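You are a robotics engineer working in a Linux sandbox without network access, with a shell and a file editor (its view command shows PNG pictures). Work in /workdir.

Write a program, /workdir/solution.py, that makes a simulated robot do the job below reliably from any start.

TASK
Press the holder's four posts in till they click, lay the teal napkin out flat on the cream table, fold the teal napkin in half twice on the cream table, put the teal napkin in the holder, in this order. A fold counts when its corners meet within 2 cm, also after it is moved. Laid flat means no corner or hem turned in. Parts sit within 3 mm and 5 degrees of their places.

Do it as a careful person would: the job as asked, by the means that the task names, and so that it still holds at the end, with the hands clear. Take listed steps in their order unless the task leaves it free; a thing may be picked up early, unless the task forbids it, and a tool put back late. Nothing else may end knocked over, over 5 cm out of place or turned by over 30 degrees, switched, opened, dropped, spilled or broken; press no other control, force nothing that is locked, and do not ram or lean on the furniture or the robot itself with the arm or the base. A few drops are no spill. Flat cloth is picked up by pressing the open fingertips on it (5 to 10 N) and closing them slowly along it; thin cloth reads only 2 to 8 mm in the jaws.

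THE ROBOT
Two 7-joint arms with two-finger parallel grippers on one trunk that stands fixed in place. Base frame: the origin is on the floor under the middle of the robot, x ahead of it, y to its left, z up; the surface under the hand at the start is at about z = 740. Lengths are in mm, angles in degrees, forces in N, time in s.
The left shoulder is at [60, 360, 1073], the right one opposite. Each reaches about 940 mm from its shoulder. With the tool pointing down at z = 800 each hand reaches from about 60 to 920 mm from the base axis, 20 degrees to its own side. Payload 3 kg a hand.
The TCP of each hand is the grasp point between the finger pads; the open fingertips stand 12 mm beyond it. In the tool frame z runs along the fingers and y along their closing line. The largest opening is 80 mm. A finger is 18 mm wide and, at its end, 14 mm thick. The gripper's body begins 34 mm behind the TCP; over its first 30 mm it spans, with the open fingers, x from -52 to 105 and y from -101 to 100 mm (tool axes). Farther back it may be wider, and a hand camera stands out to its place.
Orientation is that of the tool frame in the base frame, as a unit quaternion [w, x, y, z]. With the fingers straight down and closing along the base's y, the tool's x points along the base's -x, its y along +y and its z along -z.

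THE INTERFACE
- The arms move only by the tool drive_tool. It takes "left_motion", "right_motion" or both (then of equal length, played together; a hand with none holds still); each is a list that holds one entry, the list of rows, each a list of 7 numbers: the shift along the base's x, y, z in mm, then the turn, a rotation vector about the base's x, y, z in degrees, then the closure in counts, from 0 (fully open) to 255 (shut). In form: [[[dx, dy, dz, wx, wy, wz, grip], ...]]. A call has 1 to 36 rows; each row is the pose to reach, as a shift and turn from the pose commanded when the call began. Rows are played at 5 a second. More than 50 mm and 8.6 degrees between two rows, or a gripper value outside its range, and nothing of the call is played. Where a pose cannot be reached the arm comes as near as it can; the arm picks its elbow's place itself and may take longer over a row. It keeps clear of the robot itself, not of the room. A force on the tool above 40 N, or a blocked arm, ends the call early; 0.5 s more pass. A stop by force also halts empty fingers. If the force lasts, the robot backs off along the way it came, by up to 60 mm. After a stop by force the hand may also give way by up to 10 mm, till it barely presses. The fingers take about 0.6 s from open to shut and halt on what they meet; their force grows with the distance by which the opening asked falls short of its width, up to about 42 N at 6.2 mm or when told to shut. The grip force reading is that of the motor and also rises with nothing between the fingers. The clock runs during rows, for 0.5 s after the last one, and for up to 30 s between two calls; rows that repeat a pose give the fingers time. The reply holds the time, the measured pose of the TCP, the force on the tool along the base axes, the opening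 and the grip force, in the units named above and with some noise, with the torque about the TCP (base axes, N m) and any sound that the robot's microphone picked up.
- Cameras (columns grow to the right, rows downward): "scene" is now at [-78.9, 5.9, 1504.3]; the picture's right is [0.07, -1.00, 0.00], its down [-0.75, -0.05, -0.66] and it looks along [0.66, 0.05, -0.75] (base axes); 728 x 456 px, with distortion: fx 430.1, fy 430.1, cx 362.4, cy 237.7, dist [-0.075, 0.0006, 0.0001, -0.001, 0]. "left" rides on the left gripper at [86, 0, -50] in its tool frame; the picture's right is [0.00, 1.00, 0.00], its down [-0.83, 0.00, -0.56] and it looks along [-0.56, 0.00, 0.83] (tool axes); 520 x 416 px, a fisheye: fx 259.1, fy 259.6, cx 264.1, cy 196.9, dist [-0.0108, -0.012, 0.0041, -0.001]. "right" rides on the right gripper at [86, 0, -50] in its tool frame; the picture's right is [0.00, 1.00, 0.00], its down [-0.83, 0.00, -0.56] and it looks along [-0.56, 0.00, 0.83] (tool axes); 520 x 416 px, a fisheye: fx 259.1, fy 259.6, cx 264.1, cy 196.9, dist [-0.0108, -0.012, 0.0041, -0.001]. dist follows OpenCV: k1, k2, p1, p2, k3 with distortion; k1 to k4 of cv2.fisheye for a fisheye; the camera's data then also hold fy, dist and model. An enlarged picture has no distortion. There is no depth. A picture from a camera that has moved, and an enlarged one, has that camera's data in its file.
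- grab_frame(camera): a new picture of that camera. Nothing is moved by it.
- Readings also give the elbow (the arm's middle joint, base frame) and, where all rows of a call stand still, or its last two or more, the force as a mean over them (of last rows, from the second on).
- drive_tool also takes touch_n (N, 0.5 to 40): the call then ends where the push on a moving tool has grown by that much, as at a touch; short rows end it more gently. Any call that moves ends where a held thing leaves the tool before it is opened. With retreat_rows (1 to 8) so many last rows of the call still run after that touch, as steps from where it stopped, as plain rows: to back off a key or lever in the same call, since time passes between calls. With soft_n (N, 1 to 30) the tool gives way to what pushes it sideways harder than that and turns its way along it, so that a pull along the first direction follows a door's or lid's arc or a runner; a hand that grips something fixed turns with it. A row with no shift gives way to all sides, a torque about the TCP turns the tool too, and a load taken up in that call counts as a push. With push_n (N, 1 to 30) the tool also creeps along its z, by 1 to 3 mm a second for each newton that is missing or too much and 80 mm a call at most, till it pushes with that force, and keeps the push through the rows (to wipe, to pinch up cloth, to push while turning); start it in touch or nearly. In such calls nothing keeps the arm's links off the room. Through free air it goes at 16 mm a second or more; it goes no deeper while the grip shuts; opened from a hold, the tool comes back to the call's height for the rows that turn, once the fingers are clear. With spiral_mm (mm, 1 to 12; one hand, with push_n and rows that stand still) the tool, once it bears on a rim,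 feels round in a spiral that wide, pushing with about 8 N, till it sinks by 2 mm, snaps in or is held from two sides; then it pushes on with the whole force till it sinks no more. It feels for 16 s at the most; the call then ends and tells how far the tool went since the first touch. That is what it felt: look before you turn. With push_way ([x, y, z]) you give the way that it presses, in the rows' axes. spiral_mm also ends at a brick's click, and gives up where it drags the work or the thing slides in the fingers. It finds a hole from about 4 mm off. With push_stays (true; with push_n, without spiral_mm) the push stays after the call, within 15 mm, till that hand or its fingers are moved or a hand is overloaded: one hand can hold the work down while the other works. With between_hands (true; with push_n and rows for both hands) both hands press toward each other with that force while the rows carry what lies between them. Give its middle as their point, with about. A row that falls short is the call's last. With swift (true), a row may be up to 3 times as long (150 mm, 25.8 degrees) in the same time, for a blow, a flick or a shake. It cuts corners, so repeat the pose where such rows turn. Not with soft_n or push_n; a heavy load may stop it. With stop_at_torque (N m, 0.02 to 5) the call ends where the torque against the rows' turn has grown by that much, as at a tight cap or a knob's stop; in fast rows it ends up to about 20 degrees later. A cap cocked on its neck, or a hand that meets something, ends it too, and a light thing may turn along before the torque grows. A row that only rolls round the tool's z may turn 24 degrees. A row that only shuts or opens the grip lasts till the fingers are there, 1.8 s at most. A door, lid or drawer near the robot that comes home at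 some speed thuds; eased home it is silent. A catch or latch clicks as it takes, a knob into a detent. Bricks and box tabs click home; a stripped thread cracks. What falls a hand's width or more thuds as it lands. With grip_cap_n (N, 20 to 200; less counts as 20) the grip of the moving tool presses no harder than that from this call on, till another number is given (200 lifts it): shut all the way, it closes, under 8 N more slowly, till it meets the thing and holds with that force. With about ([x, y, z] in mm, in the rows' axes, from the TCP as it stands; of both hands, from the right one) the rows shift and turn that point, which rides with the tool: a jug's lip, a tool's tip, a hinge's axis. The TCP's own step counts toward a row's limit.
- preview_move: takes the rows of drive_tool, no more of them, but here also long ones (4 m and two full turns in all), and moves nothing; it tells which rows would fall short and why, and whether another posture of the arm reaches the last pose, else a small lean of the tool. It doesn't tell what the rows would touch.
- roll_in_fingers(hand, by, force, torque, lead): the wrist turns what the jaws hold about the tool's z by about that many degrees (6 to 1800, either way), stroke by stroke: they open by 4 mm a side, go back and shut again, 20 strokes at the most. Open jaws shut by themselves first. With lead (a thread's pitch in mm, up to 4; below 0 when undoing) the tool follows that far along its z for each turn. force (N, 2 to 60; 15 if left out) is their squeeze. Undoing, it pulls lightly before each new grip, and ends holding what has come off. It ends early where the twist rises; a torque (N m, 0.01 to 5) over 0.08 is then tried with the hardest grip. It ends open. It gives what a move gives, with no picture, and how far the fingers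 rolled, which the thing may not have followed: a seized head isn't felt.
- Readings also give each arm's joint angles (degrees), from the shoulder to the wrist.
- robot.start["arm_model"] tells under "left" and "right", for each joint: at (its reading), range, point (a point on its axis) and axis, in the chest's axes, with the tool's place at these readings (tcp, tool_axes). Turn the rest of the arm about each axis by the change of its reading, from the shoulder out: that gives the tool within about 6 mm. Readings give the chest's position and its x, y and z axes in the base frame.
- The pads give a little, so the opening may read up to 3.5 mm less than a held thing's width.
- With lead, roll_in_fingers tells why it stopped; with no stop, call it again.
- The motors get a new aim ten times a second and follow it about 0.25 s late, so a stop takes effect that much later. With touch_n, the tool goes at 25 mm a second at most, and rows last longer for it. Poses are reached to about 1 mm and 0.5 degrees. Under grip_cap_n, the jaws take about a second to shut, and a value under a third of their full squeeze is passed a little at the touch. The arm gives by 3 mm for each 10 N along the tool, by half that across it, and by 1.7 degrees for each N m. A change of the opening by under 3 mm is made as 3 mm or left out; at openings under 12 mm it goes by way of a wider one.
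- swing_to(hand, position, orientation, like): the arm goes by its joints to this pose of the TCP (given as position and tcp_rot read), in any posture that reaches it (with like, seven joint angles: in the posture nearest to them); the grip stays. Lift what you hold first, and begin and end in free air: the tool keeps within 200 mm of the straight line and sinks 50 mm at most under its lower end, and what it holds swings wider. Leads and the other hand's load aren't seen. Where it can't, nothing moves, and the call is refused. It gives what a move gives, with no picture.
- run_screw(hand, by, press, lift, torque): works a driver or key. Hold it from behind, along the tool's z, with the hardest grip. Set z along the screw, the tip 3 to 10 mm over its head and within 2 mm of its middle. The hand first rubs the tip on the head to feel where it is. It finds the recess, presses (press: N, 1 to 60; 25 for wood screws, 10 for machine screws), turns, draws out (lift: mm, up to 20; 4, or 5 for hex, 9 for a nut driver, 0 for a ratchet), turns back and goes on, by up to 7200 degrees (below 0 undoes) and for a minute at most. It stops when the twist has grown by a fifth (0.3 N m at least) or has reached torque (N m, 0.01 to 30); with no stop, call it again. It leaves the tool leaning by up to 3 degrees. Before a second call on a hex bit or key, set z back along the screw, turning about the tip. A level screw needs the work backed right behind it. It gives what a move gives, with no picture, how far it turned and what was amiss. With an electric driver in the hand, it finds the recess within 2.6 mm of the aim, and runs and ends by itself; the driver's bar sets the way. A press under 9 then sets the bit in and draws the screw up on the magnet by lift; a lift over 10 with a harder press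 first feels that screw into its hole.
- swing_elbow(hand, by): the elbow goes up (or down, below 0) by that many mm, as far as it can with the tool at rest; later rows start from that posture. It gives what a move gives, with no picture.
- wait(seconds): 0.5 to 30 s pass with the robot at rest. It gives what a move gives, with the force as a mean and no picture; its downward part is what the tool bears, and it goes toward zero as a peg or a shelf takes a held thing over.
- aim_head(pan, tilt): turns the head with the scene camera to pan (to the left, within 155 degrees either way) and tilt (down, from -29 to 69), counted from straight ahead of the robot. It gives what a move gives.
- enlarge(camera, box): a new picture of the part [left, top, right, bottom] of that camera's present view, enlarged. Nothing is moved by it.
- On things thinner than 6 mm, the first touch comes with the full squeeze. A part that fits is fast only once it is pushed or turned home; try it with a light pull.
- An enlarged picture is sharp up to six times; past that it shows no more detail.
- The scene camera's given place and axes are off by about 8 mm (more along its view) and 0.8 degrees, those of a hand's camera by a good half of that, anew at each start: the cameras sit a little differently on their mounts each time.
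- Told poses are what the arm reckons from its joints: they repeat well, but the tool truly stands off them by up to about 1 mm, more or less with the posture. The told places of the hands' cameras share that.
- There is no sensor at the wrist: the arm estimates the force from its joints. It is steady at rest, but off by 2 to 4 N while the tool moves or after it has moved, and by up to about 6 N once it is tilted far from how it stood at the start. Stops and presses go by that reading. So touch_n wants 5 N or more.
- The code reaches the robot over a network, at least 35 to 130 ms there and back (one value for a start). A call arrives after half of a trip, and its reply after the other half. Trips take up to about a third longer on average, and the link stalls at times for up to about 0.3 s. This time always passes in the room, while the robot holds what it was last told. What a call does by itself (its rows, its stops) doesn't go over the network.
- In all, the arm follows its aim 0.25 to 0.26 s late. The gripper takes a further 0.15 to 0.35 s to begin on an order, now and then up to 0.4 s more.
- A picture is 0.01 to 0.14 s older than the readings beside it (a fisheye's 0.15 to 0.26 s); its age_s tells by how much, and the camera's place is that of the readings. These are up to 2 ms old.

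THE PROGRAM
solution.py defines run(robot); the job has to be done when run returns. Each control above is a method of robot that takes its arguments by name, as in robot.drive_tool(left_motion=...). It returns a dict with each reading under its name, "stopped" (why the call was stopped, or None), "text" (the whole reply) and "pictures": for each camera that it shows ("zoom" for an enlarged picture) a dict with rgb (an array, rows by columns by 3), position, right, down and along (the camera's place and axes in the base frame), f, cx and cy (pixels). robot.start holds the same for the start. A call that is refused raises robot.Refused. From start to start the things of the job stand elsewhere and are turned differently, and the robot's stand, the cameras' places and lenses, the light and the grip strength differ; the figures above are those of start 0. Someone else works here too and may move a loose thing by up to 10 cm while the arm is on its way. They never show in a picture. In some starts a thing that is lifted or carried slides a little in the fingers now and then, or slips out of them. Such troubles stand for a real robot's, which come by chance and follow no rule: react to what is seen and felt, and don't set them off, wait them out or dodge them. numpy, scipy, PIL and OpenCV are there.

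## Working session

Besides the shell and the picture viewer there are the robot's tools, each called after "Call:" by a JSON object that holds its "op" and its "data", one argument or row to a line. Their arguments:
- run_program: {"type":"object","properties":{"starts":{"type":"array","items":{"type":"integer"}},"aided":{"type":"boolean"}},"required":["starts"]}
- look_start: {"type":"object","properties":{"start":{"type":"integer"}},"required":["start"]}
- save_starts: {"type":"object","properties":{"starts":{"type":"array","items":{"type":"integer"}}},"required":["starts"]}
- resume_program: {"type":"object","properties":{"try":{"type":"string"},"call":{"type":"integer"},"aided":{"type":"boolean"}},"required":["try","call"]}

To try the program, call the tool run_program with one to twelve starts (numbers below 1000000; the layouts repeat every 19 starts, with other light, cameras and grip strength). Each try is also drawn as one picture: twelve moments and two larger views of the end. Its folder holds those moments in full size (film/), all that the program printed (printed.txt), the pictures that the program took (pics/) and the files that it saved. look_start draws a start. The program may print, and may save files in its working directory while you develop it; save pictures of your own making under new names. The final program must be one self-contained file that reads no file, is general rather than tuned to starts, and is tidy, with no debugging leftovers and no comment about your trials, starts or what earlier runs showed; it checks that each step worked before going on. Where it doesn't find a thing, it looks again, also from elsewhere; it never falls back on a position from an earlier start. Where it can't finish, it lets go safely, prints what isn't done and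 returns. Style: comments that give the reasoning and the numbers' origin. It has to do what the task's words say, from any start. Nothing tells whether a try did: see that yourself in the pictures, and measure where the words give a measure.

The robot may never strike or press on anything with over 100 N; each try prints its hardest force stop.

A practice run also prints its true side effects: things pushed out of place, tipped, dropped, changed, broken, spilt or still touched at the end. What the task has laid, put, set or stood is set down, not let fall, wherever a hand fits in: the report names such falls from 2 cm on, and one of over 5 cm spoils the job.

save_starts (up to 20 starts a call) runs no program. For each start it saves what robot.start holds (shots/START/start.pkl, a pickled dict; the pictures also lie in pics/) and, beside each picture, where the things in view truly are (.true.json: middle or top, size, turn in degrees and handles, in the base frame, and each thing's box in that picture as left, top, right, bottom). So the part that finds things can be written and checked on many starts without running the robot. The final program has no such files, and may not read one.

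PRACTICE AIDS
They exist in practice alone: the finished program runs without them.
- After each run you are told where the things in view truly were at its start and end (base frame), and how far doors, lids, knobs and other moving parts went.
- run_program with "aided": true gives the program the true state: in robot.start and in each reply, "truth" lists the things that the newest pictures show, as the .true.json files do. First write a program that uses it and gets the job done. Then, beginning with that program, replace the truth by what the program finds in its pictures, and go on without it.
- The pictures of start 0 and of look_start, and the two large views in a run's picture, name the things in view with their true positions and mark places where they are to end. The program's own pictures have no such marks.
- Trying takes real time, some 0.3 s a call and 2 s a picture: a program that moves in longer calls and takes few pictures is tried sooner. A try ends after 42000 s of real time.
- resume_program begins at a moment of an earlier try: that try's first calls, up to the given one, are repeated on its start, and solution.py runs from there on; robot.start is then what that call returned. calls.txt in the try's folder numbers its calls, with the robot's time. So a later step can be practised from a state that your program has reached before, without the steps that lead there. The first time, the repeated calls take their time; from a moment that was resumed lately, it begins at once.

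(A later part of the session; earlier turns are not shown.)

```bash
cd /workdir; python3 /tmp/flow.py 161 | cut -c1-300; python3 /tmp/dn.py 161 | cut -c1-120; for s in $(seq 124 135); do echo "== $s"; grep -E "^  (match|nudge|no nudge)|#loaded" runs/161_start$s/log.txt | sed 's/<.*yaw/yaw/; s/lean.*>//' | cut -c1-120; done
```

```text
124 P409 1 2 2+ 2+ 2+ 2 2+ tu 2 tu sc H FLAT1090 F1=14 (m12) F2=14 L=10 matched=10 1 2 H t 1437
125 P309 1 2 2+ 2+ 2 2+ 2 tu sc H tu sc FLAT965 F1=23 (m6) H tu sc tu sc FLAT1328 F1=48 (m11) 2 t 1433
126 P214 1 2+ 2 tu sc H FLAT638 F1=11 (m8) F2=14 L=11 matched=11 1 2+ 2 H+ sc H tu sc H FLAT1405 t 1405
127  t 1405
128 P214 2 2+ H FLAT467 F1=15 (m12) F2=12 L=11 matched=11 1 2 2 2+ 2 H+ FLAT1074 F1=34 (m7) 1 2+ 2 tu sc t 1414
129 P207 2+ 2 2+ H sc FLAT547 F1=16 (m7) F2=16 L=9 matched=9 1 1 2 2+ 2+ 2 tu sc 2+ 2 tu tu sc H t 1442
130 P224 1 1 2 2+ LOST 2 2+ 2 2 2+ 2 tu H tu sc tu sc 2 tu sc H tu tu sc tu sc t 1414
131 P660 1 2 2+ 2 2+ 2 2 2+ 2 2+ H FLAT1318 F1=18 (m9) t 1374
132 P343 1 1 2 2+ sc tu sc H tu sc tu sc tu sc H FLAT1024 F1=9 (m10) F2=11 L=12 matched=12 1 1 2+ 2 t 1403
133 P223 2+ 2 2+ H tu sc FLAT630 F1=53 (m9) H+ 2 2+ sc H sc H FLAT1175 F1=12 (m6) F2=18 L=16 matched=16 t 1412
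134 P314 1 2 H+ FLAT527 F1=13 (m13) F2=13 L=8 matched=8 1 2 2+ H tu sc tu sc H FLAT1287 F1=14 (m13) t 1433
135 P421 1 2 2 2+ H tu sc FLAT934 LOST F1=178 (m126) 2+ 2 2+ sc H tu sc FLAT1372 F1=32 (m11) t 1433

124 mid -183,-16 -187,-3 190,-1 189,-12
    down   s -167 -175 -167 -164  y   3   6  14   0  z  -15  -22  -23  -23  max 14
    loose  s -162 -170 -161 -158  y   3   6  14   0  z  -14  -22  -22  -22  max 14
    tight  s -160 -167 -165 -161  y   5   8  12  -2  z  -16  -24  -24  -24  max 14
    hang   s  -20   -8  -12   -3  y   9   1  11   4  z -169 -180 -183 -178  max 19
    down   s -158 -166 -163 -163  y   8   5  12   3  z  -20  -23  -23  -24  max 9
126 mid -184,-9 -190,-1 187,2 189,-9
    down   s -169 -176 -171 -163  y   7  10  17   8  z  -16  -17  -21  -22  max 14
    loose  s -164 -170 -165 -157  y   8  11  18   9  z  -17  -17  -21  -22  max 14
    tight  s -164 -169 -169 -161  y   7   9  14   6  z  -18  -18  -22  -23  max 11
    hang   s  -17  -20  -16  -12  y  11  12  20   6  z -171 -179 -183 -179  max 15
    down   s -161 -167 -165 -163  y  10   8  15   3  z  -19  -18  -23  -24  max 12
128 mid -178,-7 -182,1 188,-1 186,-6
    down   s -167 -175 -172 -165  y   2  10  10   7  z  -16  -21  -22  -22  max 12
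    loose  s -161 -169 -167 -159  y   1   9  10   7  z  -16  -20  -21  -21  max 12
    tight  s -167 -175 -173 -165  y  -2   6   6   4  z  -16  -20  -22  -22  max 12
    hang   s  -22  -17  -11   -9  y   1   5  13   5  z -173 -186 -186 -185  max 20
    down   s -167 -174 -175 -171  y  -4   1   3   0  z  -16  -20  -21  -22  max 11
129 mid -186,-10 -183,0 182,0 179,-7
    down   s -176 -174 -169 -161  y -10  -9  -6 -15  z  -22  -22  -22  -24  max 15
    loose  s -171 -169 -163 -156  y -10  -9  -6 -16  z  -22  -22  -22  -24  max 16
    tight  s -174 -174 -168 -161  y -10  -9  -7 -16  z  -20  -22  -22  -23  max 14
    hang   s  -22  -16   -9   -9  y  -8  -8  -5 -15  z -176 -180 -184 -181  max 15
    down   s -168 -170 -167 -161  y  -4  -5  -6 -10  z  -19  -20  -22  -22  max 10
132 mid -183,-7 -187,0 190,1 190,-8
    down   s -163 -173 -172 -164  y   8  11  14   6  z  -19  -18  -22  -22  max 11
    loose  s -157 -167 -166 -159  y   8  11  14   6  z  -19  -18  -22  -22  max 11
    tight  s -162 -172 -171 -157  y   9  12  15   9  z  -18  -18  -21  -21  max 15
    hang   s  -32  -33  -10   -7  y   7   6  16   0  z -168 -180 -183 -182  max 29
    down   s -162 -171 -166 -159  y  11  11  19  10  z  -19  -20  -23  -23  max 12
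133 mid -186,-17 -189,-6 187,-2 186,-14
    down   s -164 -174 -172 -159  y  -1  11   7  10  z  -14  -23  -23  -23  max 18
    loose  s -157 -167 -166 -152  y   0  12   8  11  z  -13  -22  -22  -22  max 18
    tight  s -160 -169 -168 -156  y   3  14  10  13  z  -14  -22  -22  -22  max 16
    hang   s  -31  -25  -27  -20  y   2   7  11  10  z -164 -181 -179 -174  max 18
    down   s -156 -167 -168 -159  y   5  16  15  16  z  -14  -22  -23  -23  max 18
134 mid -185,-7 -193,-2 183,-3 190,-13
    down   s -170 -175 -167 -165  y  -6  -5  -7 -13  z  -21  -22  -22  -23  max 12
    loose  s -165 -170 -162 -160  y  -7  -6  -8 -14  z  -20  -21  -21  -22  max 12
    tight  s -168 -175 -165 -162  y -14 -11  -7 -11  z  -20  -22  -21  -22  max 13
    hang   s  -15  -14   -4   -3  y -14 -10  -7 -14  z -176 -186 -186 -185  max 16
    down   s -169 -173 -169 -166  y -11  -8  -8 -14  z  -20  -22  -22  -24  max 9
134 mid -183,-3 -192,-1 185,-2 190,-15
== 124
  match left 11 [[0, 0], [11, 1]]
  match right 14 [[0, 0], [4, 13]]
  #loaded max 10 [[-1, 10, 1], [0, 0, 0], [3, 6, 5], [-3, 3, 1]]
  match right 7 [[0, 0], [4, 4], [7, -3]]
== 125
  match left 23 [[0, 0], [19, 13]]
  nudge left yaw -103  [-0.3 17.2] [-0.2 16.6  2.1] [-0.9 -2.3  4.3] 54
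  match right 7 [[0, 0], [0, 7]]
  match left 24 [[0, 0], [20, 13]]
  nudge left yaw -103  [-1.3 18.2] [-0.9 17.9  2. ] [-0.5 -3.5  4.2] 53
  match right 6 [[0, 0], [1, 6]]
  match left 23 [[0, 0], [20, 11]]
  match right 6 [[0, 0], [1, 6]]
  match left 49 [[0, 0], [25, 43]]
  match right 9 [[0, 0], [2, 9]]
  match left 49 [[0, 0], [25, 43]]
  match right 9 [[0, 0], [2, 9]]
  match left 49 [[0, 0], [25, 43]]
  match right 9 [[0, 0], [2, 9]]
== 126
  match left 11 [[0, 0], [11, -2]]
  match right 9 [[0, 0], [6, 7]]
  #loaded max 11 [[1, 6, 5], [0, 0, 0], [-3, 10, 1], [-5, 4, 6]]
  match left 6 [[0, 0], [5, 4], [6, -2]]
== 127
== 128
  match left 16 [[0, 0], [16, 0]]
  nudge left yaw -100  [-10.1   7.1] [-9.8  6.2  2.2] [ 1.7 -2.4  4.2] 47
  match right 9 [[0, 0], [4, 8]]
  match left 5 [[0, 0], [5, 1]]
  match right 9 [[0, 0], [4, 8]]
  #loaded max 11 [[0, 0, 0], [3, -4, 6], [-4, 1, 2], [-4, 2, 1]]
  match left 10 [[0, 0], [7, 6], [7, 7]]
  match left 16 [[0, 0], [12, 11]]
  nudge left yaw -103  [ 1.7 10.2] [2.9 9.9 2.1] [ 1.3 -1.5  4.3] 44
  match right 33 [[0, 0], [-3, 33]]
  nudge right yaw -13  [-9.2 27.7] [-8.6 27.9  2.1] [ 0.  -3.1  3.8] 37
  match left 12 [[0, 0], [-2, 12]]
  match right 24 [[0, 0], [-3, 24]]
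  nudge right yaw -13  [-4.2 20.7] [-3.6 20.7  1.8] [ 2.1 -3.7  4.2] 39
  match left 13 [[0, 0], [-2, 13]]
  match right 22 [[0, 0], [-4, 22]]
== 129
  match left 7 [[0, 0], [6, 3]]
  match right 16 [[0, 0], [-3, 16]]
  nudge right yaw -11  [-0.1 13.8] [ 0.3 14.   2.7] [ 3.2 -0.6  3.8] 34
  match left 7 [[0, 0], [6, 3]]
  match right 10 [[0, 0], [-3, 10]]
  #loaded max 9 [[-1, 2, 2], [-2, 1, 1], [0, 0, 0], [6, -3, 0]]
  match right 2 [[0, 0], [1, -1], [-1, -2]]
== 130
== 131
  match left 11 [[0, 0], [9, -6]]
  match right 18 [[0, 0], [4, 18]]
  nudge right yaw -9  [-8.1 11. ] [-7.2 11.   1.9] [0.8 0.6 3.7] 35
  match left 11 [[0, 0], [10, -5]]
  match right 15 [[0, 0], [4, 14]]
  nudge right yaw -9  [-6.1  8. ] [-5.4  8.3  1.8] [ 1.8 -0.3  4.3] 35
  match left 11 [[0, 0], [10, -5]]
  match right 14 [[0, 0], [5, 14]]
== 132
  match left 9 [[0, 0], [9, 0]]
  match right 8 [[0, 0], [4, 7]]
  #loaded max 12 [[0, 0, 0], [-3, -7, 3], [4, -8, 4], [8, -8, 0]]
  match left 9 [[0, 0], [5, 8], [8, 1]]
== 133
  match left 54 [[0, 0], [29, 46]]
  match right 23 [[0, 0], [8, 22]]
  nudge right yaw -9  [-13.1  12.1] [-12.3  11.8   2.7] [-1.2 -0.8  3.6] 36
  match left 54 [[0, 0], [29, 46]]
  match right 25 [[0, 0], [21, 13]]
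  nudge right yaw -9  [-19.1  -2.9] [-18.6  -2.9   2.9] [-0.1 -1.1  4. ] 38
  match left 54 [[0, 0], [28, 46]]
  match right 29 [[0, 0], [23, 17]]
  match left 12 [[0, 0], [12, 1]]
  match right 11 [[0, 0], [3, 11]]
  #loaded max 16 [[0, 1, 1], [0, 0, 0], [9, 2, 0], [11, -9, 8]]
  match left 14 [[0, 0], [11, 9], [11, 8]]
  nudge left yaw -67  [-8.3  0.7] [-7.9  0.2  3.2] [ 2.1 -0.7  4.4] 51
  match left 14 [[0, 0], [11, 9], [11, 8]]
  nudge left yaw -72  [-8.3  0.7] [-6.9  0.8  3.3] [ 2.4 -1.2  4.2] 50
  match left 13 [[0, 0], [11, 8], [11, 8]]
== 134
  match left 13 [[0, 0], [11, -7]]
  match right 9 [[0, 0], [8, 5]]
  #loaded max 8 [[-3, 2, 3], [-7, 3, 2], [-4, 3, 1], [0, 0, 0]]
  match right 4 [[0, 0], [4, 1], [0, 1]]
  match left 15 [[0, 0], [14, -6]]
  nudge left yaw -96  [-13.6   1. ] [-13.4   1.1   2.4] [1.  2.3 4.4] 49
  match right 9 [[0, 0], [9, 2]]
  match left 14 [[0, 0], [13, -5]]
  match right 9 [[0, 0], [9, 2]]
== 135
  match left 11 [[0, 0], [10, -2]]
  match right 32 [[0, 0], [28, 14]]
```

```bash
cd /workdir; head -20 runs/161_start127/log.txt | cut -c1-200; ls runs/161_start127/pics; sed -n 1,19p src/b_vision.py; sed -n 42,175p src/b_vision.py
```

```text
   table [772.  22.   0.] 0.65
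   holder [ 690.9 -194.2  -16. ] 0.8 [62 67 67 67]
   table [768.  22.   0.] 0.65
   holder [ 689.7 -193.9  -16. ] 0.79 [67 67 67 67]
   table [772.  18.   0.] 0.74
   holder [ 690.6 -195.3  -16.2] 0.8 [57 67 67 67]
   table [772.  22.   0.] 0.66
   holder [ 691.7 -193.7  -16. ] 0.8 [66 67 67 67]
TROUBLE the table, the holder or the posts' block was not found
000_left.json
000_left.png
000_right.json
000_right.png
000_scene.json
000_scene.png
004_scene.json
004_scene.png
006_scene.json
006_scene.png
008_scene.json
008_scene.png
010_scene.json
010_scene.png
# ---- The things, as measured on them ----
TABLE_SIZE = (690.0, 990.0)
COUNTER_GAP = 20.0      # walls touch the table's left and far edges; a higher counter stands so far off the right one
COUNTER_Z = 912.0       # its top; the things on it stand 130 mm and more from its edge
HOLDER_SIDE, HOLDER_Z = 270.0, 758.0
HOLES = 121.0 * np.array([[1, 0], [0, 1], [-1, 0], [0, -1]])   # one in the middle of each side
HOLE_RADIUS = 7.3
BLOCK_SIZE, BLOCK_Z = (200.0, 40.0), 758.0
SEATS = np.array([[-75.0, 0], [-25, 0], [25, 0], [75, 0]])     # the posts' places in the block
POST_RADIUS, POST_LENGTH, POST_FOOT_Z = 7.0, 69.0, 744.0       # block and holder take 14 mm of it
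BALL_RADIUS = 7.6                                              # a post ends in a ball at its top
POST_SEEN = 0.35                                               # posts score 0.5 to 0.8, bare table under 0.2
# The cameras' mount errors by the description: degrees, then mm, most along the view.
MOUNT_SPREAD = {camera: share * np.array([0.8, 0.8, 0.8, 8.0, 8.0, 20.0])
                for camera, share in (("scene", 1.0), ("left", 0.6), ("right", 0.6))}


# ---- Finding the rigid things ----

def cream_of(view, area):
    """The table's tints in this camera: it fills most of that area, so the median is its own."""
    chart = Chart(np.mean(area, 0), 500.0, 8.0)
    grid = chart.grid(TABLE_Z)
    return np.median(view.sample(grid, tints(view))[chart.mask(area) & seen(view, grid)], axis=0)


def best_rectangle(chart, score, size, angles, rim=0.0):
    """The pose at which a rectangle covers the most score, and its mean score there.

    With a rim, the score in a band that wide round it counts against it.
    """
    best = (-np.inf, None)
    half = math.ceil((math.hypot(*size) / 2 + 1.5 * rim) / chart.step) * chart.step
    stencil = Chart((0, 0), half, chart.step)
    for angle in angles:
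        inner = stencil.mask(placed(rectangle(*size), (0, 0, angle)))
        band = stencil.mask(placed(rectangle(size[0] + 2 * rim, size[1] + 2 * rim), (0, 0, angle))) & ~inner
        kernel = inner / inner.sum() - band / max(band.sum(), 1)
        fit = cv2.filter2D(score.astype(np.float32), -1, kernel.astype(np.float32), borderType=cv2.BORDER_CONSTANT)
        _, value, _, cell = cv2.minMaxLoc(fit)
        if value > best[0]:
            best = (value, np.array([*chart.places(cell), angle]))
    return best[1], best[0]


def find_table(view, cream):
    """The table's pose, or None. The light falls off across it, so it is known by its edges."""
    chart = Chart((680.0, 50.0), np.array([560.0, 680.0]), 4.0)
    # Walls, counter and the table's own front are all darker or yellower than the top beside them.
    pale = view.sample(chart.grid(TABLE_Z), tints(view, cream)) @ np.float32([0, -2, 1])
    step = np.clip((pale - cv2.GaussianBlur(pale, (0, 0), 1.5)) / 0.15, -1, 1) + 0.5 * (pale > -0.6)
    pose, share = best_rectangle(chart, step * seen(view, chart.grid(TABLE_Z), 8), TABLE_SIZE, np.arange(-8.0, 8.1, 0.5), 12.0)
    log("   table", pose, round(share, 2))  # DEV
    return pose if share > 0.3 else None


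def box_edges(view, feature, pose, size, top_z, reach, light=None):
    """Points (place, side) of a flat box's outline, where the feature falls off outward."""
    corners = placed(rectangle(*size), pose)
    steps = np.arange(-reach, reach + 0.01, 0.25)
    found = []
    for side in range(4):
        a, b = corners[side], corners[(side + 1) % 4]
        out = -left_of(unit(b - a))
        # Where the camera sees the side face, the outline is that face's lower edge. A dark face runs
        # into its shadow there, so with `light` given the step from the top to the face is taken.
        slant = (view.eye[:2] - a) @ out / (view.eye[2] - top_z)
        image, z = (light, top_z) if light is not None and slant > 0.2 else (feature, TABLE_Z if slant > 0 else top_z)
        count = int(dist(a, b) / 4)
        feet = a + np.linspace(0.08, 0.92, count)[:, None] * (b - a)
        lines = feet[:, None] + steps[:, None] * out
        lines = np.dstack([lines, np.full(lines.shape[:2], z)])
        fall = -ndimage.gaussian_filter1d(view.sample(lines, image), 3.0, order=1, mode="nearest")
        fall = ndimage.uniform_filter1d(fall, 3, axis=0)
        for row, i in enumerate(fall.argmax(1)):
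            if 0 < i < len(steps) - 1 and fall[row, i] > 0.012 and seen(view, lines[row, i]):
                found.append((lines[row, i, :2], side))
    return found


def fit_box(view, feature, pose, size, top_z, reaches, slack, light=None):
    """A flat box's pose from its outline, and how many points of each side lie within `slack` of it."""
    for reach in reaches:
        edges = box_edges(view, feature, pose, size, top_z, reach, light)
        if len(edges) < 30:
            return pose, np.zeros(4, int)
        points, sides = np.array([e[0] for e in edges]), np.array([e[1] for e in edges])
        halves = np.where(sides % 2 == 0, size[1], size[0]) / 2

        def misfit(q):
            outward = np.array([heading(q[2] - 90 + 90 * s) for s in range(4)])[sides]
            return np.sum((points - q[:2]) * outward, axis=1) - halves

        pose = optimize.least_squares(misfit, pose, loss="soft_l1", f_scale=slack / 2).x
        fit = optimize.least_squares(misfit, pose, loss="cauchy", f_scale=slack / 2)
        pose = fit.x
    return pose, np.bincount(sides[np.abs(fit.fun) < slack], minlength=4)


def find_holder(view, cream, table):
    """The holder's pose, or None. Glare gives parts of it the table's tint, so its outline decides."""
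    chart = Chart(table, np.array([370.0, 520.0]), 3.0)
    grid, t = chart.grid(HOLDER_Z - 5), tints(view, cream)
    wood = np.clip(np.minimum(t[..., 0] / 0.2, 0.2 - t[..., 2] / 0.4), 0, 1)
    outline = np.clip((t[..., 0] - 0.6 * t[..., 2]) / 0.5, 0, 1) * (t[..., 0] > -0.1)
    on_table = seen(view, grid) & chart.mask(placed(rectangle(*TABLE_SIZE), table))
    best, most = None, 0
    for likeness in (wood, wood + 0.5 * (t[..., 0] < -0.15)):      # the napkin may cover half of it
        pose, share = best_rectangle(chart, view.sample(grid, likeness.astype(np.float32)) * on_table,
                                     (HOLDER_SIDE,) * 2, np.arange(-45.0, 45.0, 2.0), 20.0)
        if share >= 0.3:
            pose, counts = fit_box(view, outline, pose, (HOLDER_SIDE,) * 2, HOLDER_Z, (28.0, 12.0, 8.0), 4.0, t[..., 2])
            log("   holder", pose, round(share, 2), counts)  # DEV
            if min(counts) >= 20:
                return pose
            if min(counts[0] + counts[2], counts[1] + counts[3]) >= 20 and sum(counts) > most:
                best, most = pose, sum(counts)
    return best


def find_hole(view, guess, reach):
    """The middle of the dark hole within `reach` of a guess, or None."""
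    if not seen(view, at(guess, HOLDER_Z), 12):
        return None
    chart = Chart(guess, reach + 15.0, 0.5)
    light = np.log(view.sample(chart.grid(HOLDER_Z)).astype(np.float32).mean(2) + 6.0)
    radius = np.hypot(*(np.indices((51, 51)) - 25)) * chart.step
    disc, ring = radius < HOLE_RADIUS - 1, (radius > HOLE_RADIUS + 1.5) & (radius < 12.5)
    contrast = cv2.filter2D(light, -1, (ring / ring.sum() - disc / disc.sum()).astype(np.float32))
    contrast[np.linalg.norm(chart.grid(0)[..., :2] - guess[:2], axis=-1) > reach] = 0
    _, value, _, cell = cv2.minMaxLoc(contrast)
    if value < 0.25:
        return None
    # The rim is where it gets lighter outward; a circle through it is not misled by a shiny bottom.
    spokes = np.array([heading(a) for a in range(0, 360, 12)])
    steps = np.arange(3.0, 11.6, 0.25)
    rays = chart.places(cell) + spokes[:, None] * steps[:, None]
    profile = view.sample(np.dstack([rays, np.full(rays.shape[:2], HOLDER_Z)]), view.rgb.astype(np.float32)).mean(2)
    rim = rays[np.arange(len(spokes)), ndimage.gaussian_filter1d(profile, 3.0, order=1, mode="nearest").argmax(1)]
    fit = optimize.least_squares(lambda c: np.linalg.norm(rim - c[:2], axis=1) - c[2],
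                                 [*chart.places(cell), HOLE_RADIUS], loss="cauchy", f_scale=0.4)
    return fit.x[:2] if abs(fit.x[2] - HOLE_RADIUS) < 1.3 and np.median(np.abs(fit.fun)) < 0.7 else None


def holes_in(view, holder):
    """{number: place} of the holes that this view shows; nothing unless three or more form the holder's pattern."""
    found = {k: find_hole(view, guess, 15.0) for k, guess in enumerate(placed(HOLES, holder))}
    found = {k: place for k, place in found.items() if place is not None}
    if len(found) < 3:
        return {}
    # As complex numbers the places are shift + turn * pattern; a camera's error changes the scale a little.
    pattern = np.c_[np.ones(len(found)), HOLES[list(found)] @ [1, 1j]]
    places = np.array(list(found.values())) @ [1, 1j]
```

```bash
cd /workdir; python3 - <<'E'
import cv2,glob,numpy as np
f=sorted(glob.glob('runs/161_start127/pics/*scene.png'))[1:3]
cv2.imwrite('v/a.png',np.hstack([cv2.imread(x) for x in f]))
E
```

```text
(no output)
```

View /workdir/v/a.png

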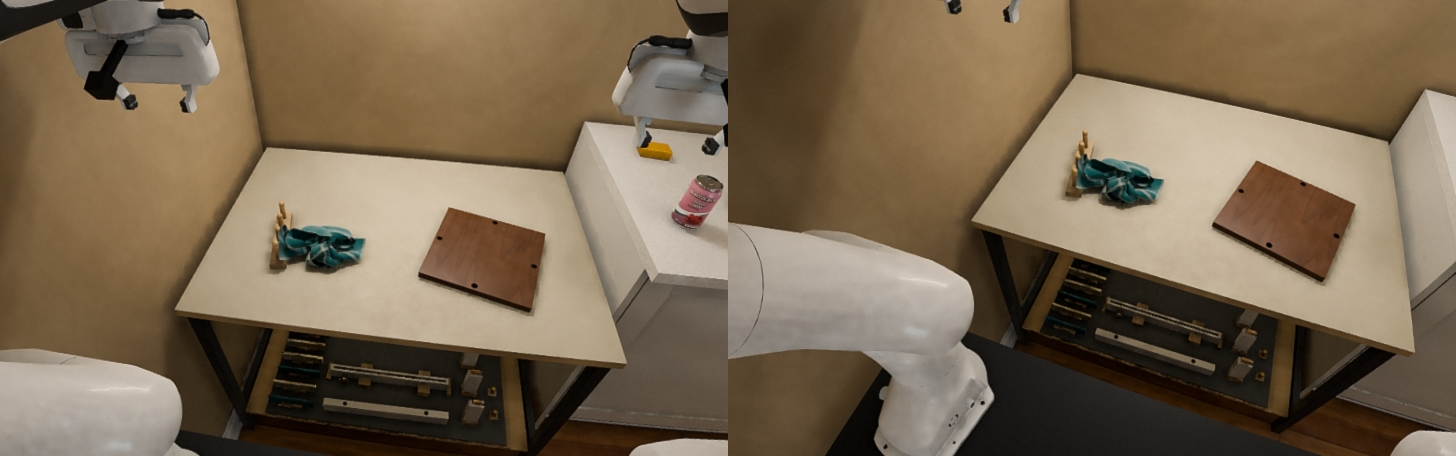

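```bash
cd /workdir; wc -l src/*.py; cat src/b_vision.py
```

```text
   382 src/a_core.py
   301 src/b_vision.py
    63 src/base0.py
    29 src/build.py
   331 src/c_room.py
   468 src/d_posts.py
    34 src/dev.py
   180 src/e_shape.py
   441 src/f_cloth.py
   558 src/g_napkin.py
    38 src/h_main.py
    13 src/layouts.py
    28 src/sheet.py
    26 src/x1.py
    31 src/x2.py
     8 src/x3.py
    24 src/x4.py
   202 src/x5.py
     0 src/z0.py
    15 src/z1.py
    24 src/z10.py
    17 src/z11.py
     8 src/z12.py
     5 src/z13.py
     3 src/z14.py
    36 src/z15.py
    29 src/z16.py
    10 src/z17.py
     3 src/z18.py
     4 src/z19.py
    93 src/z2.py
    27 src/z20.py
    55 src/z21.py
   110 src/z22.py
    61 src/z23.py
    66 src/z24.py
    73 src/z25.py
    66 src/z26.py
    65 src/z27.py
    18 src/z28.py
    59 src/z29.py
    74 src/z3.py
    76 src/z30.py
    33 src/z31.py
    45 src/z32.py
    72 src/z33.py
    75 src/z34.py
    99 src/z35.py
   111 src/z36.py
    28 src/z37.py
    40 src/z38.py
   122 src/z39.py
    47 src/z4.py
     7 src/z40.py
    15 src/z41.py
    16 src/z42.py
    17 src/z43.py
    12 src/z44.py
    21 src/z45.py
    15 src/z46.py
    67 src/z47.py
   183 src/z48.py
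    63 src/z5.py
    83 src/z50.py
     1 src/z51.py
    53 src/z6.py
    45 src/z6h.py
    55 src/z7.py
     3 src/z8.py
    19 src/z9.py
    88 src/z99.py
    14 src/zcom.py
    90 src/zdev.py
  5693 total
# ---- The things, as measured on them ----
TABLE_SIZE = (690.0, 990.0)
COUNTER_GAP = 20.0      # walls touch the table's left and far edges; a higher counter stands so far off the right one
COUNTER_Z = 912.0       # its top; the things on it stand 130 mm and more from its edge
HOLDER_SIDE, HOLDER_Z = 270.0, 758.0
HOLES = 121.0 * np.array([[1, 0], [0, 1], [-1, 0], [0, -1]])   # one in the middle of each side
HOLE_RADIUS = 7.3
BLOCK_SIZE, BLOCK_Z = (200.0, 40.0), 758.0
SEATS = np.array([[-75.0, 0], [-25, 0], [25, 0], [75, 0]])     # the posts' places in the block
POST_RADIUS, POST_LENGTH, POST_FOOT_Z = 7.0, 69.0, 744.0       # block and holder take 14 mm of it
BALL_RADIUS = 7.6                                              # a post ends in a ball at its top
POST_SEEN = 0.35                                               # posts score 0.5 to 0.8, bare table under 0.2
# The cameras' mount errors by the description: degrees, then mm, most along the view.
MOUNT_SPREAD = {camera: share * np.array([0.8, 0.8, 0.8, 8.0, 8.0, 20.0])
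                for camera, share in (("scene", 1.0), ("left", 0.6), ("right", 0.6))}


# ---- Finding the rigid things ----

def tints(view, cream=np.zeros(3), blur=0.7):
    """Log red/green, log green/blue and log brightness, each less the table's own value.

    Ratios hardly change in shadow, and taking the table as zero removes a camera's
    colour cast. In the first, teal is under -0.3, beech near 0.17, the holder near 0.35.
    """
    logs = np.log(cv2.GaussianBlur(view.rgb.astype(np.float32), (0, 0), blur) + 4.0)
    out = np.dstack([logs[..., 0] - logs[..., 1], logs[..., 1] - logs[..., 2], logs[..., 1]])
    return (out - cream).astype(np.float32)


def seen(view, points, margin=4):
    """Which points fall into the picture; a hand camera's own fingers and dark rim are left out."""
    uv = view.project(points)
    inside = np.all((uv > margin) & (uv < view.size - margin), axis=-1)
    if view.picture.get("model") == "fisheye":
        xy = (uv - view.middle) / view.focal
        # The fingertips begin 0.25 rad under the axis; the lens is dark beyond 1.05 rad.
        inside &= (xy[..., 1] < 0.24) & (np.linalg.norm(xy, axis=-1) < 1.0)
    return inside


def cream_of(view, area):
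    """The table's tints in this camera: it fills most of that area, so the median is its own."""
    chart = Chart(np.mean(area, 0), 500.0, 8.0)
    grid = chart.grid(TABLE_Z)
    return np.median(view.sample(grid, tints(view))[chart.mask(area) & seen(view, grid)], axis=0)


def best_rectangle(chart, score, size, angles, rim=0.0):
    """The pose at which a rectangle covers the most score, and its mean score there.

    With a rim, the score in a band that wide round it counts against it.
    """
    best = (-np.inf, None)
    half = math.ceil((math.hypot(*size) / 2 + 1.5 * rim) / chart.step) * chart.step
    stencil = Chart((0, 0), half, chart.step)
    for angle in angles:
        inner = stencil.mask(placed(rectangle(*size), (0, 0, angle)))
        band = stencil.mask(placed(rectangle(size[0] + 2 * rim, size[1] + 2 * rim), (0, 0, angle))) & ~inner
        kernel = inner / inner.sum() - band / max(band.sum(), 1)
        fit = cv2.filter2D(score.astype(np.float32), -1, kernel.astype(np.float32), borderType=cv2.BORDER_CONSTANT)
        _, value, _, cell = cv2.minMaxLoc(fit)
        if value > best[0]:
            best = (value, np.array([*chart.places(cell), angle]))
    return best[1], best[0]


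def find_table(view, cream):
    """The table's pose, or None. The light falls off across it, so it is known by its edges."""
    chart = Chart((680.0, 50.0), np.array([560.0, 680.0]), 4.0)
    # Walls, counter and the table's own front are all darker or yellower than the top beside them.
    pale = view.sample(chart.grid(TABLE_Z), tints(view, cream)) @ np.float32([0, -2, 1])
    step = np.clip((pale - cv2.GaussianBlur(pale, (0, 0), 1.5)) / 0.15, -1, 1) + 0.5 * (pale > -0.6)
    pose, share = best_rectangle(chart, step * seen(view, chart.grid(TABLE_Z), 8), TABLE_SIZE, np.arange(-8.0, 8.1, 0.5), 12.0)
    log("   table", pose, round(share, 2))  # DEV
    return pose if share > 0.3 else None


def box_edges(view, feature, pose, size, top_z, reach, light=None):
    """Points (place, side) of a flat box's outline, where the feature falls off outward."""
    corners = placed(rectangle(*size), pose)
    steps = np.arange(-reach, reach + 0.01, 0.25)
    found = []
    for side in range(4):
        a, b = corners[side], corners[(side + 1) % 4]
        out = -left_of(unit(b - a))
        # Where the camera sees the side face, the outline is that face's lower edge. A dark face runs
        # into its shadow there, so with `light` given the step from the top to the face is taken.
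        slant = (view.eye[:2] - a) @ out / (view.eye[2] - top_z)
        image, z = (light, top_z) if light is not None and slant > 0.2 else (feature, TABLE_Z if slant > 0 else top_z)
        count = int(dist(a, b) / 4)
        feet = a + np.linspace(0.08, 0.92, count)[:, None] * (b - a)
        lines = feet[:, None] + steps[:, None] * out
        lines = np.dstack([lines, np.full(lines.shape[:2], z)])
        fall = -ndimage.gaussian_filter1d(view.sample(lines, image), 3.0, order=1, mode="nearest")
        fall = ndimage.uniform_filter1d(fall, 3, axis=0)
        for row, i in enumerate(fall.argmax(1)):
            if 0 < i < len(steps) - 1 and fall[row, i] > 0.012 and seen(view, lines[row, i]):
                found.append((lines[row, i, :2], side))
    return found


def fit_box(view, feature, pose, size, top_z, reaches, slack, light=None):
    """A flat box's pose from its outline, and how many points of each side lie within `slack` of it."""
    for reach in reaches:
        edges = box_edges(view, feature, pose, size, top_z, reach, light)
        if len(edges) < 30:
            return pose, np.zeros(4, int)
        points, sides = np.array([e[0] for e in edges]), np.array([e[1] for e in edges])
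        halves = np.where(sides % 2 == 0, size[1], size[0]) / 2

        def misfit(q):
            outward = np.array([heading(q[2] - 90 + 90 * s) for s in range(4)])[sides]
            return np.sum((points - q[:2]) * outward, axis=1) - halves

        pose = optimize.least_squares(misfit, pose, loss="soft_l1", f_scale=slack / 2).x
        fit = optimize.least_squares(misfit, pose, loss="cauchy", f_scale=slack / 2)
        pose = fit.x
    return pose, np.bincount(sides[np.abs(fit.fun) < slack], minlength=4)


def find_holder(view, cream, table):
    """The holder's pose, or None. Glare gives parts of it the table's tint, so its outline decides."""
    chart = Chart(table, np.array([370.0, 520.0]), 3.0)
    grid, t = chart.grid(HOLDER_Z - 5), tints(view, cream)
    wood = np.clip(np.minimum(t[..., 0] / 0.2, 0.2 - t[..., 2] / 0.4), 0, 1)
    outline = np.clip((t[..., 0] - 0.6 * t[..., 2]) / 0.5, 0, 1) * (t[..., 0] > -0.1)
    on_table = seen(view, grid) & chart.mask(placed(rectangle(*TABLE_SIZE), table))
    best, most = None, 0
    for likeness in (wood, wood + 0.5 * (t[..., 0] < -0.15)):      # the napkin may cover half of it
        pose, share = best_rectangle(chart, view.sample(grid, likeness.astype(np.float32)) * on_table,
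                                     (HOLDER_SIDE,) * 2, np.arange(-45.0, 45.0, 2.0), 20.0)
        if share >= 0.3:
            pose, counts = fit_box(view, outline, pose, (HOLDER_SIDE,) * 2, HOLDER_Z, (28.0, 12.0, 8.0), 4.0, t[..., 2])
            log("   holder", pose, round(share, 2), counts)  # DEV
            if min(counts) >= 20:
                return pose
            if min(counts[0] + counts[2], counts[1] + counts[3]) >= 20 and sum(counts) > most:
                best, most = pose, sum(counts)
    return best


def find_hole(view, guess, reach):
    """The middle of the dark hole within `reach` of a guess, or None."""
    if not seen(view, at(guess, HOLDER_Z), 12):
        return None
    chart = Chart(guess, reach + 15.0, 0.5)
    light = np.log(view.sample(chart.grid(HOLDER_Z)).astype(np.float32).mean(2) + 6.0)
    radius = np.hypot(*(np.indices((51, 51)) - 25)) * chart.step
    disc, ring = radius < HOLE_RADIUS - 1, (radius > HOLE_RADIUS + 1.5) & (radius < 12.5)
    contrast = cv2.filter2D(light, -1, (ring / ring.sum() - disc / disc.sum()).astype(np.float32))
    contrast[np.linalg.norm(chart.grid(0)[..., :2] - guess[:2], axis=-1) > reach] = 0
    _, value, _, cell = cv2.minMaxLoc(contrast)
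    if value < 0.25:
        return None
    # The rim is where it gets lighter outward; a circle through it is not misled by a shiny bottom.
    spokes = np.array([heading(a) for a in range(0, 360, 12)])
    steps = np.arange(3.0, 11.6, 0.25)
    rays = chart.places(cell) + spokes[:, None] * steps[:, None]
    profile = view.sample(np.dstack([rays, np.full(rays.shape[:2], HOLDER_Z)]), view.rgb.astype(np.float32)).mean(2)
    rim = rays[np.arange(len(spokes)), ndimage.gaussian_filter1d(profile, 3.0, order=1, mode="nearest").argmax(1)]
    fit = optimize.least_squares(lambda c: np.linalg.norm(rim - c[:2], axis=1) - c[2],
                                 [*chart.places(cell), HOLE_RADIUS], loss="cauchy", f_scale=0.4)
    return fit.x[:2] if abs(fit.x[2] - HOLE_RADIUS) < 1.3 and np.median(np.abs(fit.fun)) < 0.7 else None


def holes_in(view, holder):
    """{number: place} of the holes that this view shows; nothing unless three or more form the holder's pattern."""
    found = {k: find_hole(view, guess, 15.0) for k, guess in enumerate(placed(HOLES, holder))}
    found = {k: place for k, place in found.items() if place is not None}
    if len(found) < 3:
        return {}
    # As complex numbers the places are shift + turn * pattern; a camera's error changes the scale a little.
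    pattern = np.c_[np.ones(len(found)), HOLES[list(found)] @ [1, 1j]]
    places = np.array(list(found.values())) @ [1, 1j]
    misfit = pattern @ np.linalg.lstsq(pattern, places, rcond=None)[0] - places
    return found if np.abs(misfit).max() < 2.5 else {}


def fit_mounts(sightings, holder):
    """The cameras' mount errors and the holder's pose from (camera, picture, hole, pixel) sightings."""
    cameras = sorted({s[0] for s in sightings})

    def misfit(x):
        holes = placed(HOLES, x[:3])
        errors = {c: x[3 + 6 * i:9 + 6 * i] for i, c in enumerate(cameras)}
        # The told poses are good to about 0.7 mm, which weighs the holes against the spreads.
        out = [(View(picture, errors[c]).on_level(pixel, HOLDER_Z)[0] - holes[k]) / 0.7
               for c, picture, k, pixel in sightings]
        return np.concatenate(out + [errors[c] / MOUNT_SPREAD[c] for c in cameras])

    fit = optimize.least_squares(misfit, np.r_[holder, np.zeros(6 * len(cameras))], loss="soft_l1", f_scale=2.0)
    log("   mounts", {c: fit.x[3 + 6 * i:9 + 6 * i] for i, c in enumerate(cameras)}, "rms", round(0.7 * np.sqrt(np.mean(fit.fun[:2 * len(sightings)] ** 2)), 2), "n", len(sightings), "holder", fit.x[:3])  # DEV
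    return {c: fit.x[3 + 6 * i:9 + 6 * i] for i, c in enumerate(cameras)}, fit.x[:3]


def post_contrast(view, colours, feet, axes, sunk=0.0):
    """How well posts with these feet and axes (n by 3) fit the picture, `sunk` deep in a hole.

    One score each for the two sides, the ball and the foot: beech inside, another colour outside.
    """
    def units(v):
        return v / np.linalg.norm(v, axis=-1, keepdims=True)

    sight = units(feet + POST_LENGTH / 2 * axes - view.eye)
    across = units(np.cross(axes, sight))
    over = np.cross(sight, across)
    rim = np.cross(axes, across) * np.where(np.sum(axes * sight, 1, keepdims=True) < 0, 1, -1)
    arc = np.array([heading(a) for a in np.linspace(20, 160, 10)])
    # Each mark: its place along the axis, across it, over it and on the foot's rim; its way out across and over.
    marks = np.array([(t, side * POST_RADIUS, 0, 0, side, 0) for side in (-1, 1) for t in np.linspace(sunk + 2, 52, 10)]
                     + [(POST_LENGTH - BALL_RADIUS, BALL_RADIUS * c, BALL_RADIUS * s, 0, c, s) for c, s in arc]
                     + [(sunk, POST_RADIUS * c, 0, POST_RADIUS * s, 0.5 * c, -1) for c, s in arc])
    places = feet[:, None] + marks[:, :4] @ np.stack([axes, across, over, rim], 1)
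    outward = units(marks[:, 4:] @ np.stack([across, over], 1))
    inside, outside = (view.sample(places + s * outward, colours) for s in (-1.2, 1.2))
    step = np.linalg.norm((inside - outside) * [3, 3, 1], axis=-1)
    step = step / (step + 0.5) * np.clip(inside[..., 0] / 0.1, 0, 1) * seen(view, places)
    return step.reshape(-1, 4, 10).mean(2)


def find_upright_post(view, cream, guess, foot_z, reach):
    """The place of the upright post that fits best within `reach` of a guess, and its score."""
    colours, sunk = tints(view, cream), HOLDER_Z - foot_z if foot_z > TABLE_Z else 0.0
    place, best = np.asarray(guess[:2], float), []
    # The last word is the foot's: the camera's mount was measured at that distance, not at the ball's.
    for half, step, parts in ((reach, 1.0, [0, 1, 2, 3]), (3.0, 0.25, [0, 1, 3])):
        feet = Chart(place, half, step).grid(foot_z).reshape(-1, 3)
        score = post_contrast(view, colours, feet, np.tile(UP, (len(feet), 1)), sunk)[:, parts].prod(1)
        place = feet[score.argmax(), :2]
        best.append(score.max() ** (1 / len(parts)))
    log("   post", place, "score", np.round(best, 2).tolist())  # DEV
    return place, best[0]


def yellowness(colours):
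    """How much yellower than the table a colour is for its brightness: lit beech 0.15 to 0.25, all else under 0."""
    return colours[..., 1] + 0.55 * np.minimum(colours[..., 2], 0)


def find_lying_post(view, cream, guess, level):
    """The pose (middle, angle from foot to ball) of the post lying near a guessed one, and its score."""
    colours, pose = tints(view, cream), guess
    for half, step, turns in ((18.0, 1.5, range(-12, 13, 4)), (2.0, 0.5, range(-3, 4))):
        middles = Chart(pose, half, step).grid(level + POST_RADIUS).reshape(-1, 3)
        angles = [pose[2] + turn + flip for turn in turns for flip in (0, 180)]
        axes = [np.tile(at(heading(angle), 0), (len(middles), 1)) for angle in angles]
        score = np.array([post_contrast(view, colours, middles - POST_LENGTH / 2 * a, a).prod(1) for a in axes])
        i, k = np.unravel_index(score.argmax(), score.shape)
        pose = np.r_[middles[k, :2], angles[i]]
    strip = placed(np.dstack(np.meshgrid(np.arange(-30, 30.1, 0.5), np.arange(-7, 7.1, 0.5))), pose)
    strip = view.sample(np.dstack([strip, np.full(strip.shape[:2], level + POST_RADIUS)]), colours)
    # The ball's end is the one with the neck, a crease 12 mm in from the end.
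    crease = np.linalg.norm(ndimage.gaussian_filter(strip, (2, 2, 0), order=(0, 2, 0)).mean(0), axis=-1)
    if crease[9:27].max() > crease[-27:-9].max():
        pose[2] += 180
    log("   lying", pose, round(score.max() ** 0.25, 2), "crease", round(crease[9:27].max() * 1000, 1), round(crease[-27:-9].max() * 1000, 1), "yellow", round(float(np.median(yellowness(strip))), 2))  # DEV
    return pose, score.max() ** 0.25 * (np.median(yellowness(strip)) > 0.05)


def find_beech_bar(view, cream, table, known):
    """The pose of the post-sized patch of beech outside the known things (sets of points), or None."""
    chart = Chart(table, np.array([350.0, 520.0]), 2.0)
    grid = chart.grid(TABLE_Z + 12)

    def shade(points):
        points = view.eye + (points - view.eye) * (grid[0, 0, 2] - view.eye[2]) / (points[:, 2:] - view.eye[2])
        return chart.mask(cv2.convexHull(points[:, :2].astype(np.float32))[:, 0])

    score = np.clip(yellowness(view.sample(grid, tints(view, cream))) / 0.1 - 0.3, 0, 1) * seen(view, grid)
    # The walls are coloured like beech, the counter is not; a post may lean on that.
    top = rectangle(TABLE_SIZE[0] - 14, TABLE_SIZE[1] - 14) - np.outer([1, 1, 0, 0], [0, 2 * COUNTER_GAP])
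    score *= shade(np.c_[placed(top, table), np.full(4, TABLE_Z)])
    for points in known:
        score[ndimage.binary_dilation(shade(points), iterations=4)] = 0
    pose, share = best_rectangle(chart, score, (60.0, 12.0), np.arange(0.0, 180.0, 7.5), 12.0)
    log("   bar", pose, round(share, 2))  # DEV
    return pose if share > 0.3 else None


def beech_map(view, cream):
    """How like beech each pixel is, 0 to 1. Shadows on the table are tinted too, but darker for it."""
    t = tints(view, cream)
    return np.clip((t[..., 0] + 0.5 * t[..., 1] + 0.22 * np.minimum(t[..., 2], 0)) / 0.2, 0, 1) * (t[..., 0] < 0.42)


def find_block(view, cream, table, holder):
    chart = Chart(table, np.array([360.0, 510.0]), 2.5)
    grid = chart.grid(BLOCK_Z - 6)
    free = chart.mask(placed(rectangle(TABLE_SIZE[0] - 8, TABLE_SIZE[1] - 8), table)) & seen(view, grid)
    free &= ~chart.mask(placed(rectangle(HOLDER_SIDE + 24, HOLDER_SIDE + 24), holder))
    score = view.sample(grid, beech_map(view, cream)) * free
    pose, share = best_rectangle(chart, score, BLOCK_SIZE, np.arange(-90.0, 90.0, 3.0), 14.0)
    return pose if share > 0.35 else None


def refine_block(view, cream, pose, share):
    """The block's pose from its outline in a close view, or None unless that share of it is there."""
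    pose, counts = fit_box(view, beech_map(view, cream), pose, BLOCK_SIZE, BLOCK_Z, (12.0, 5.0, 3.0), 1.2)
    log("   block", pose, counts)  # DEV
    return pose if counts.sum() >= 120 * share and counts[1] + counts[3] >= 10 * share else None
```

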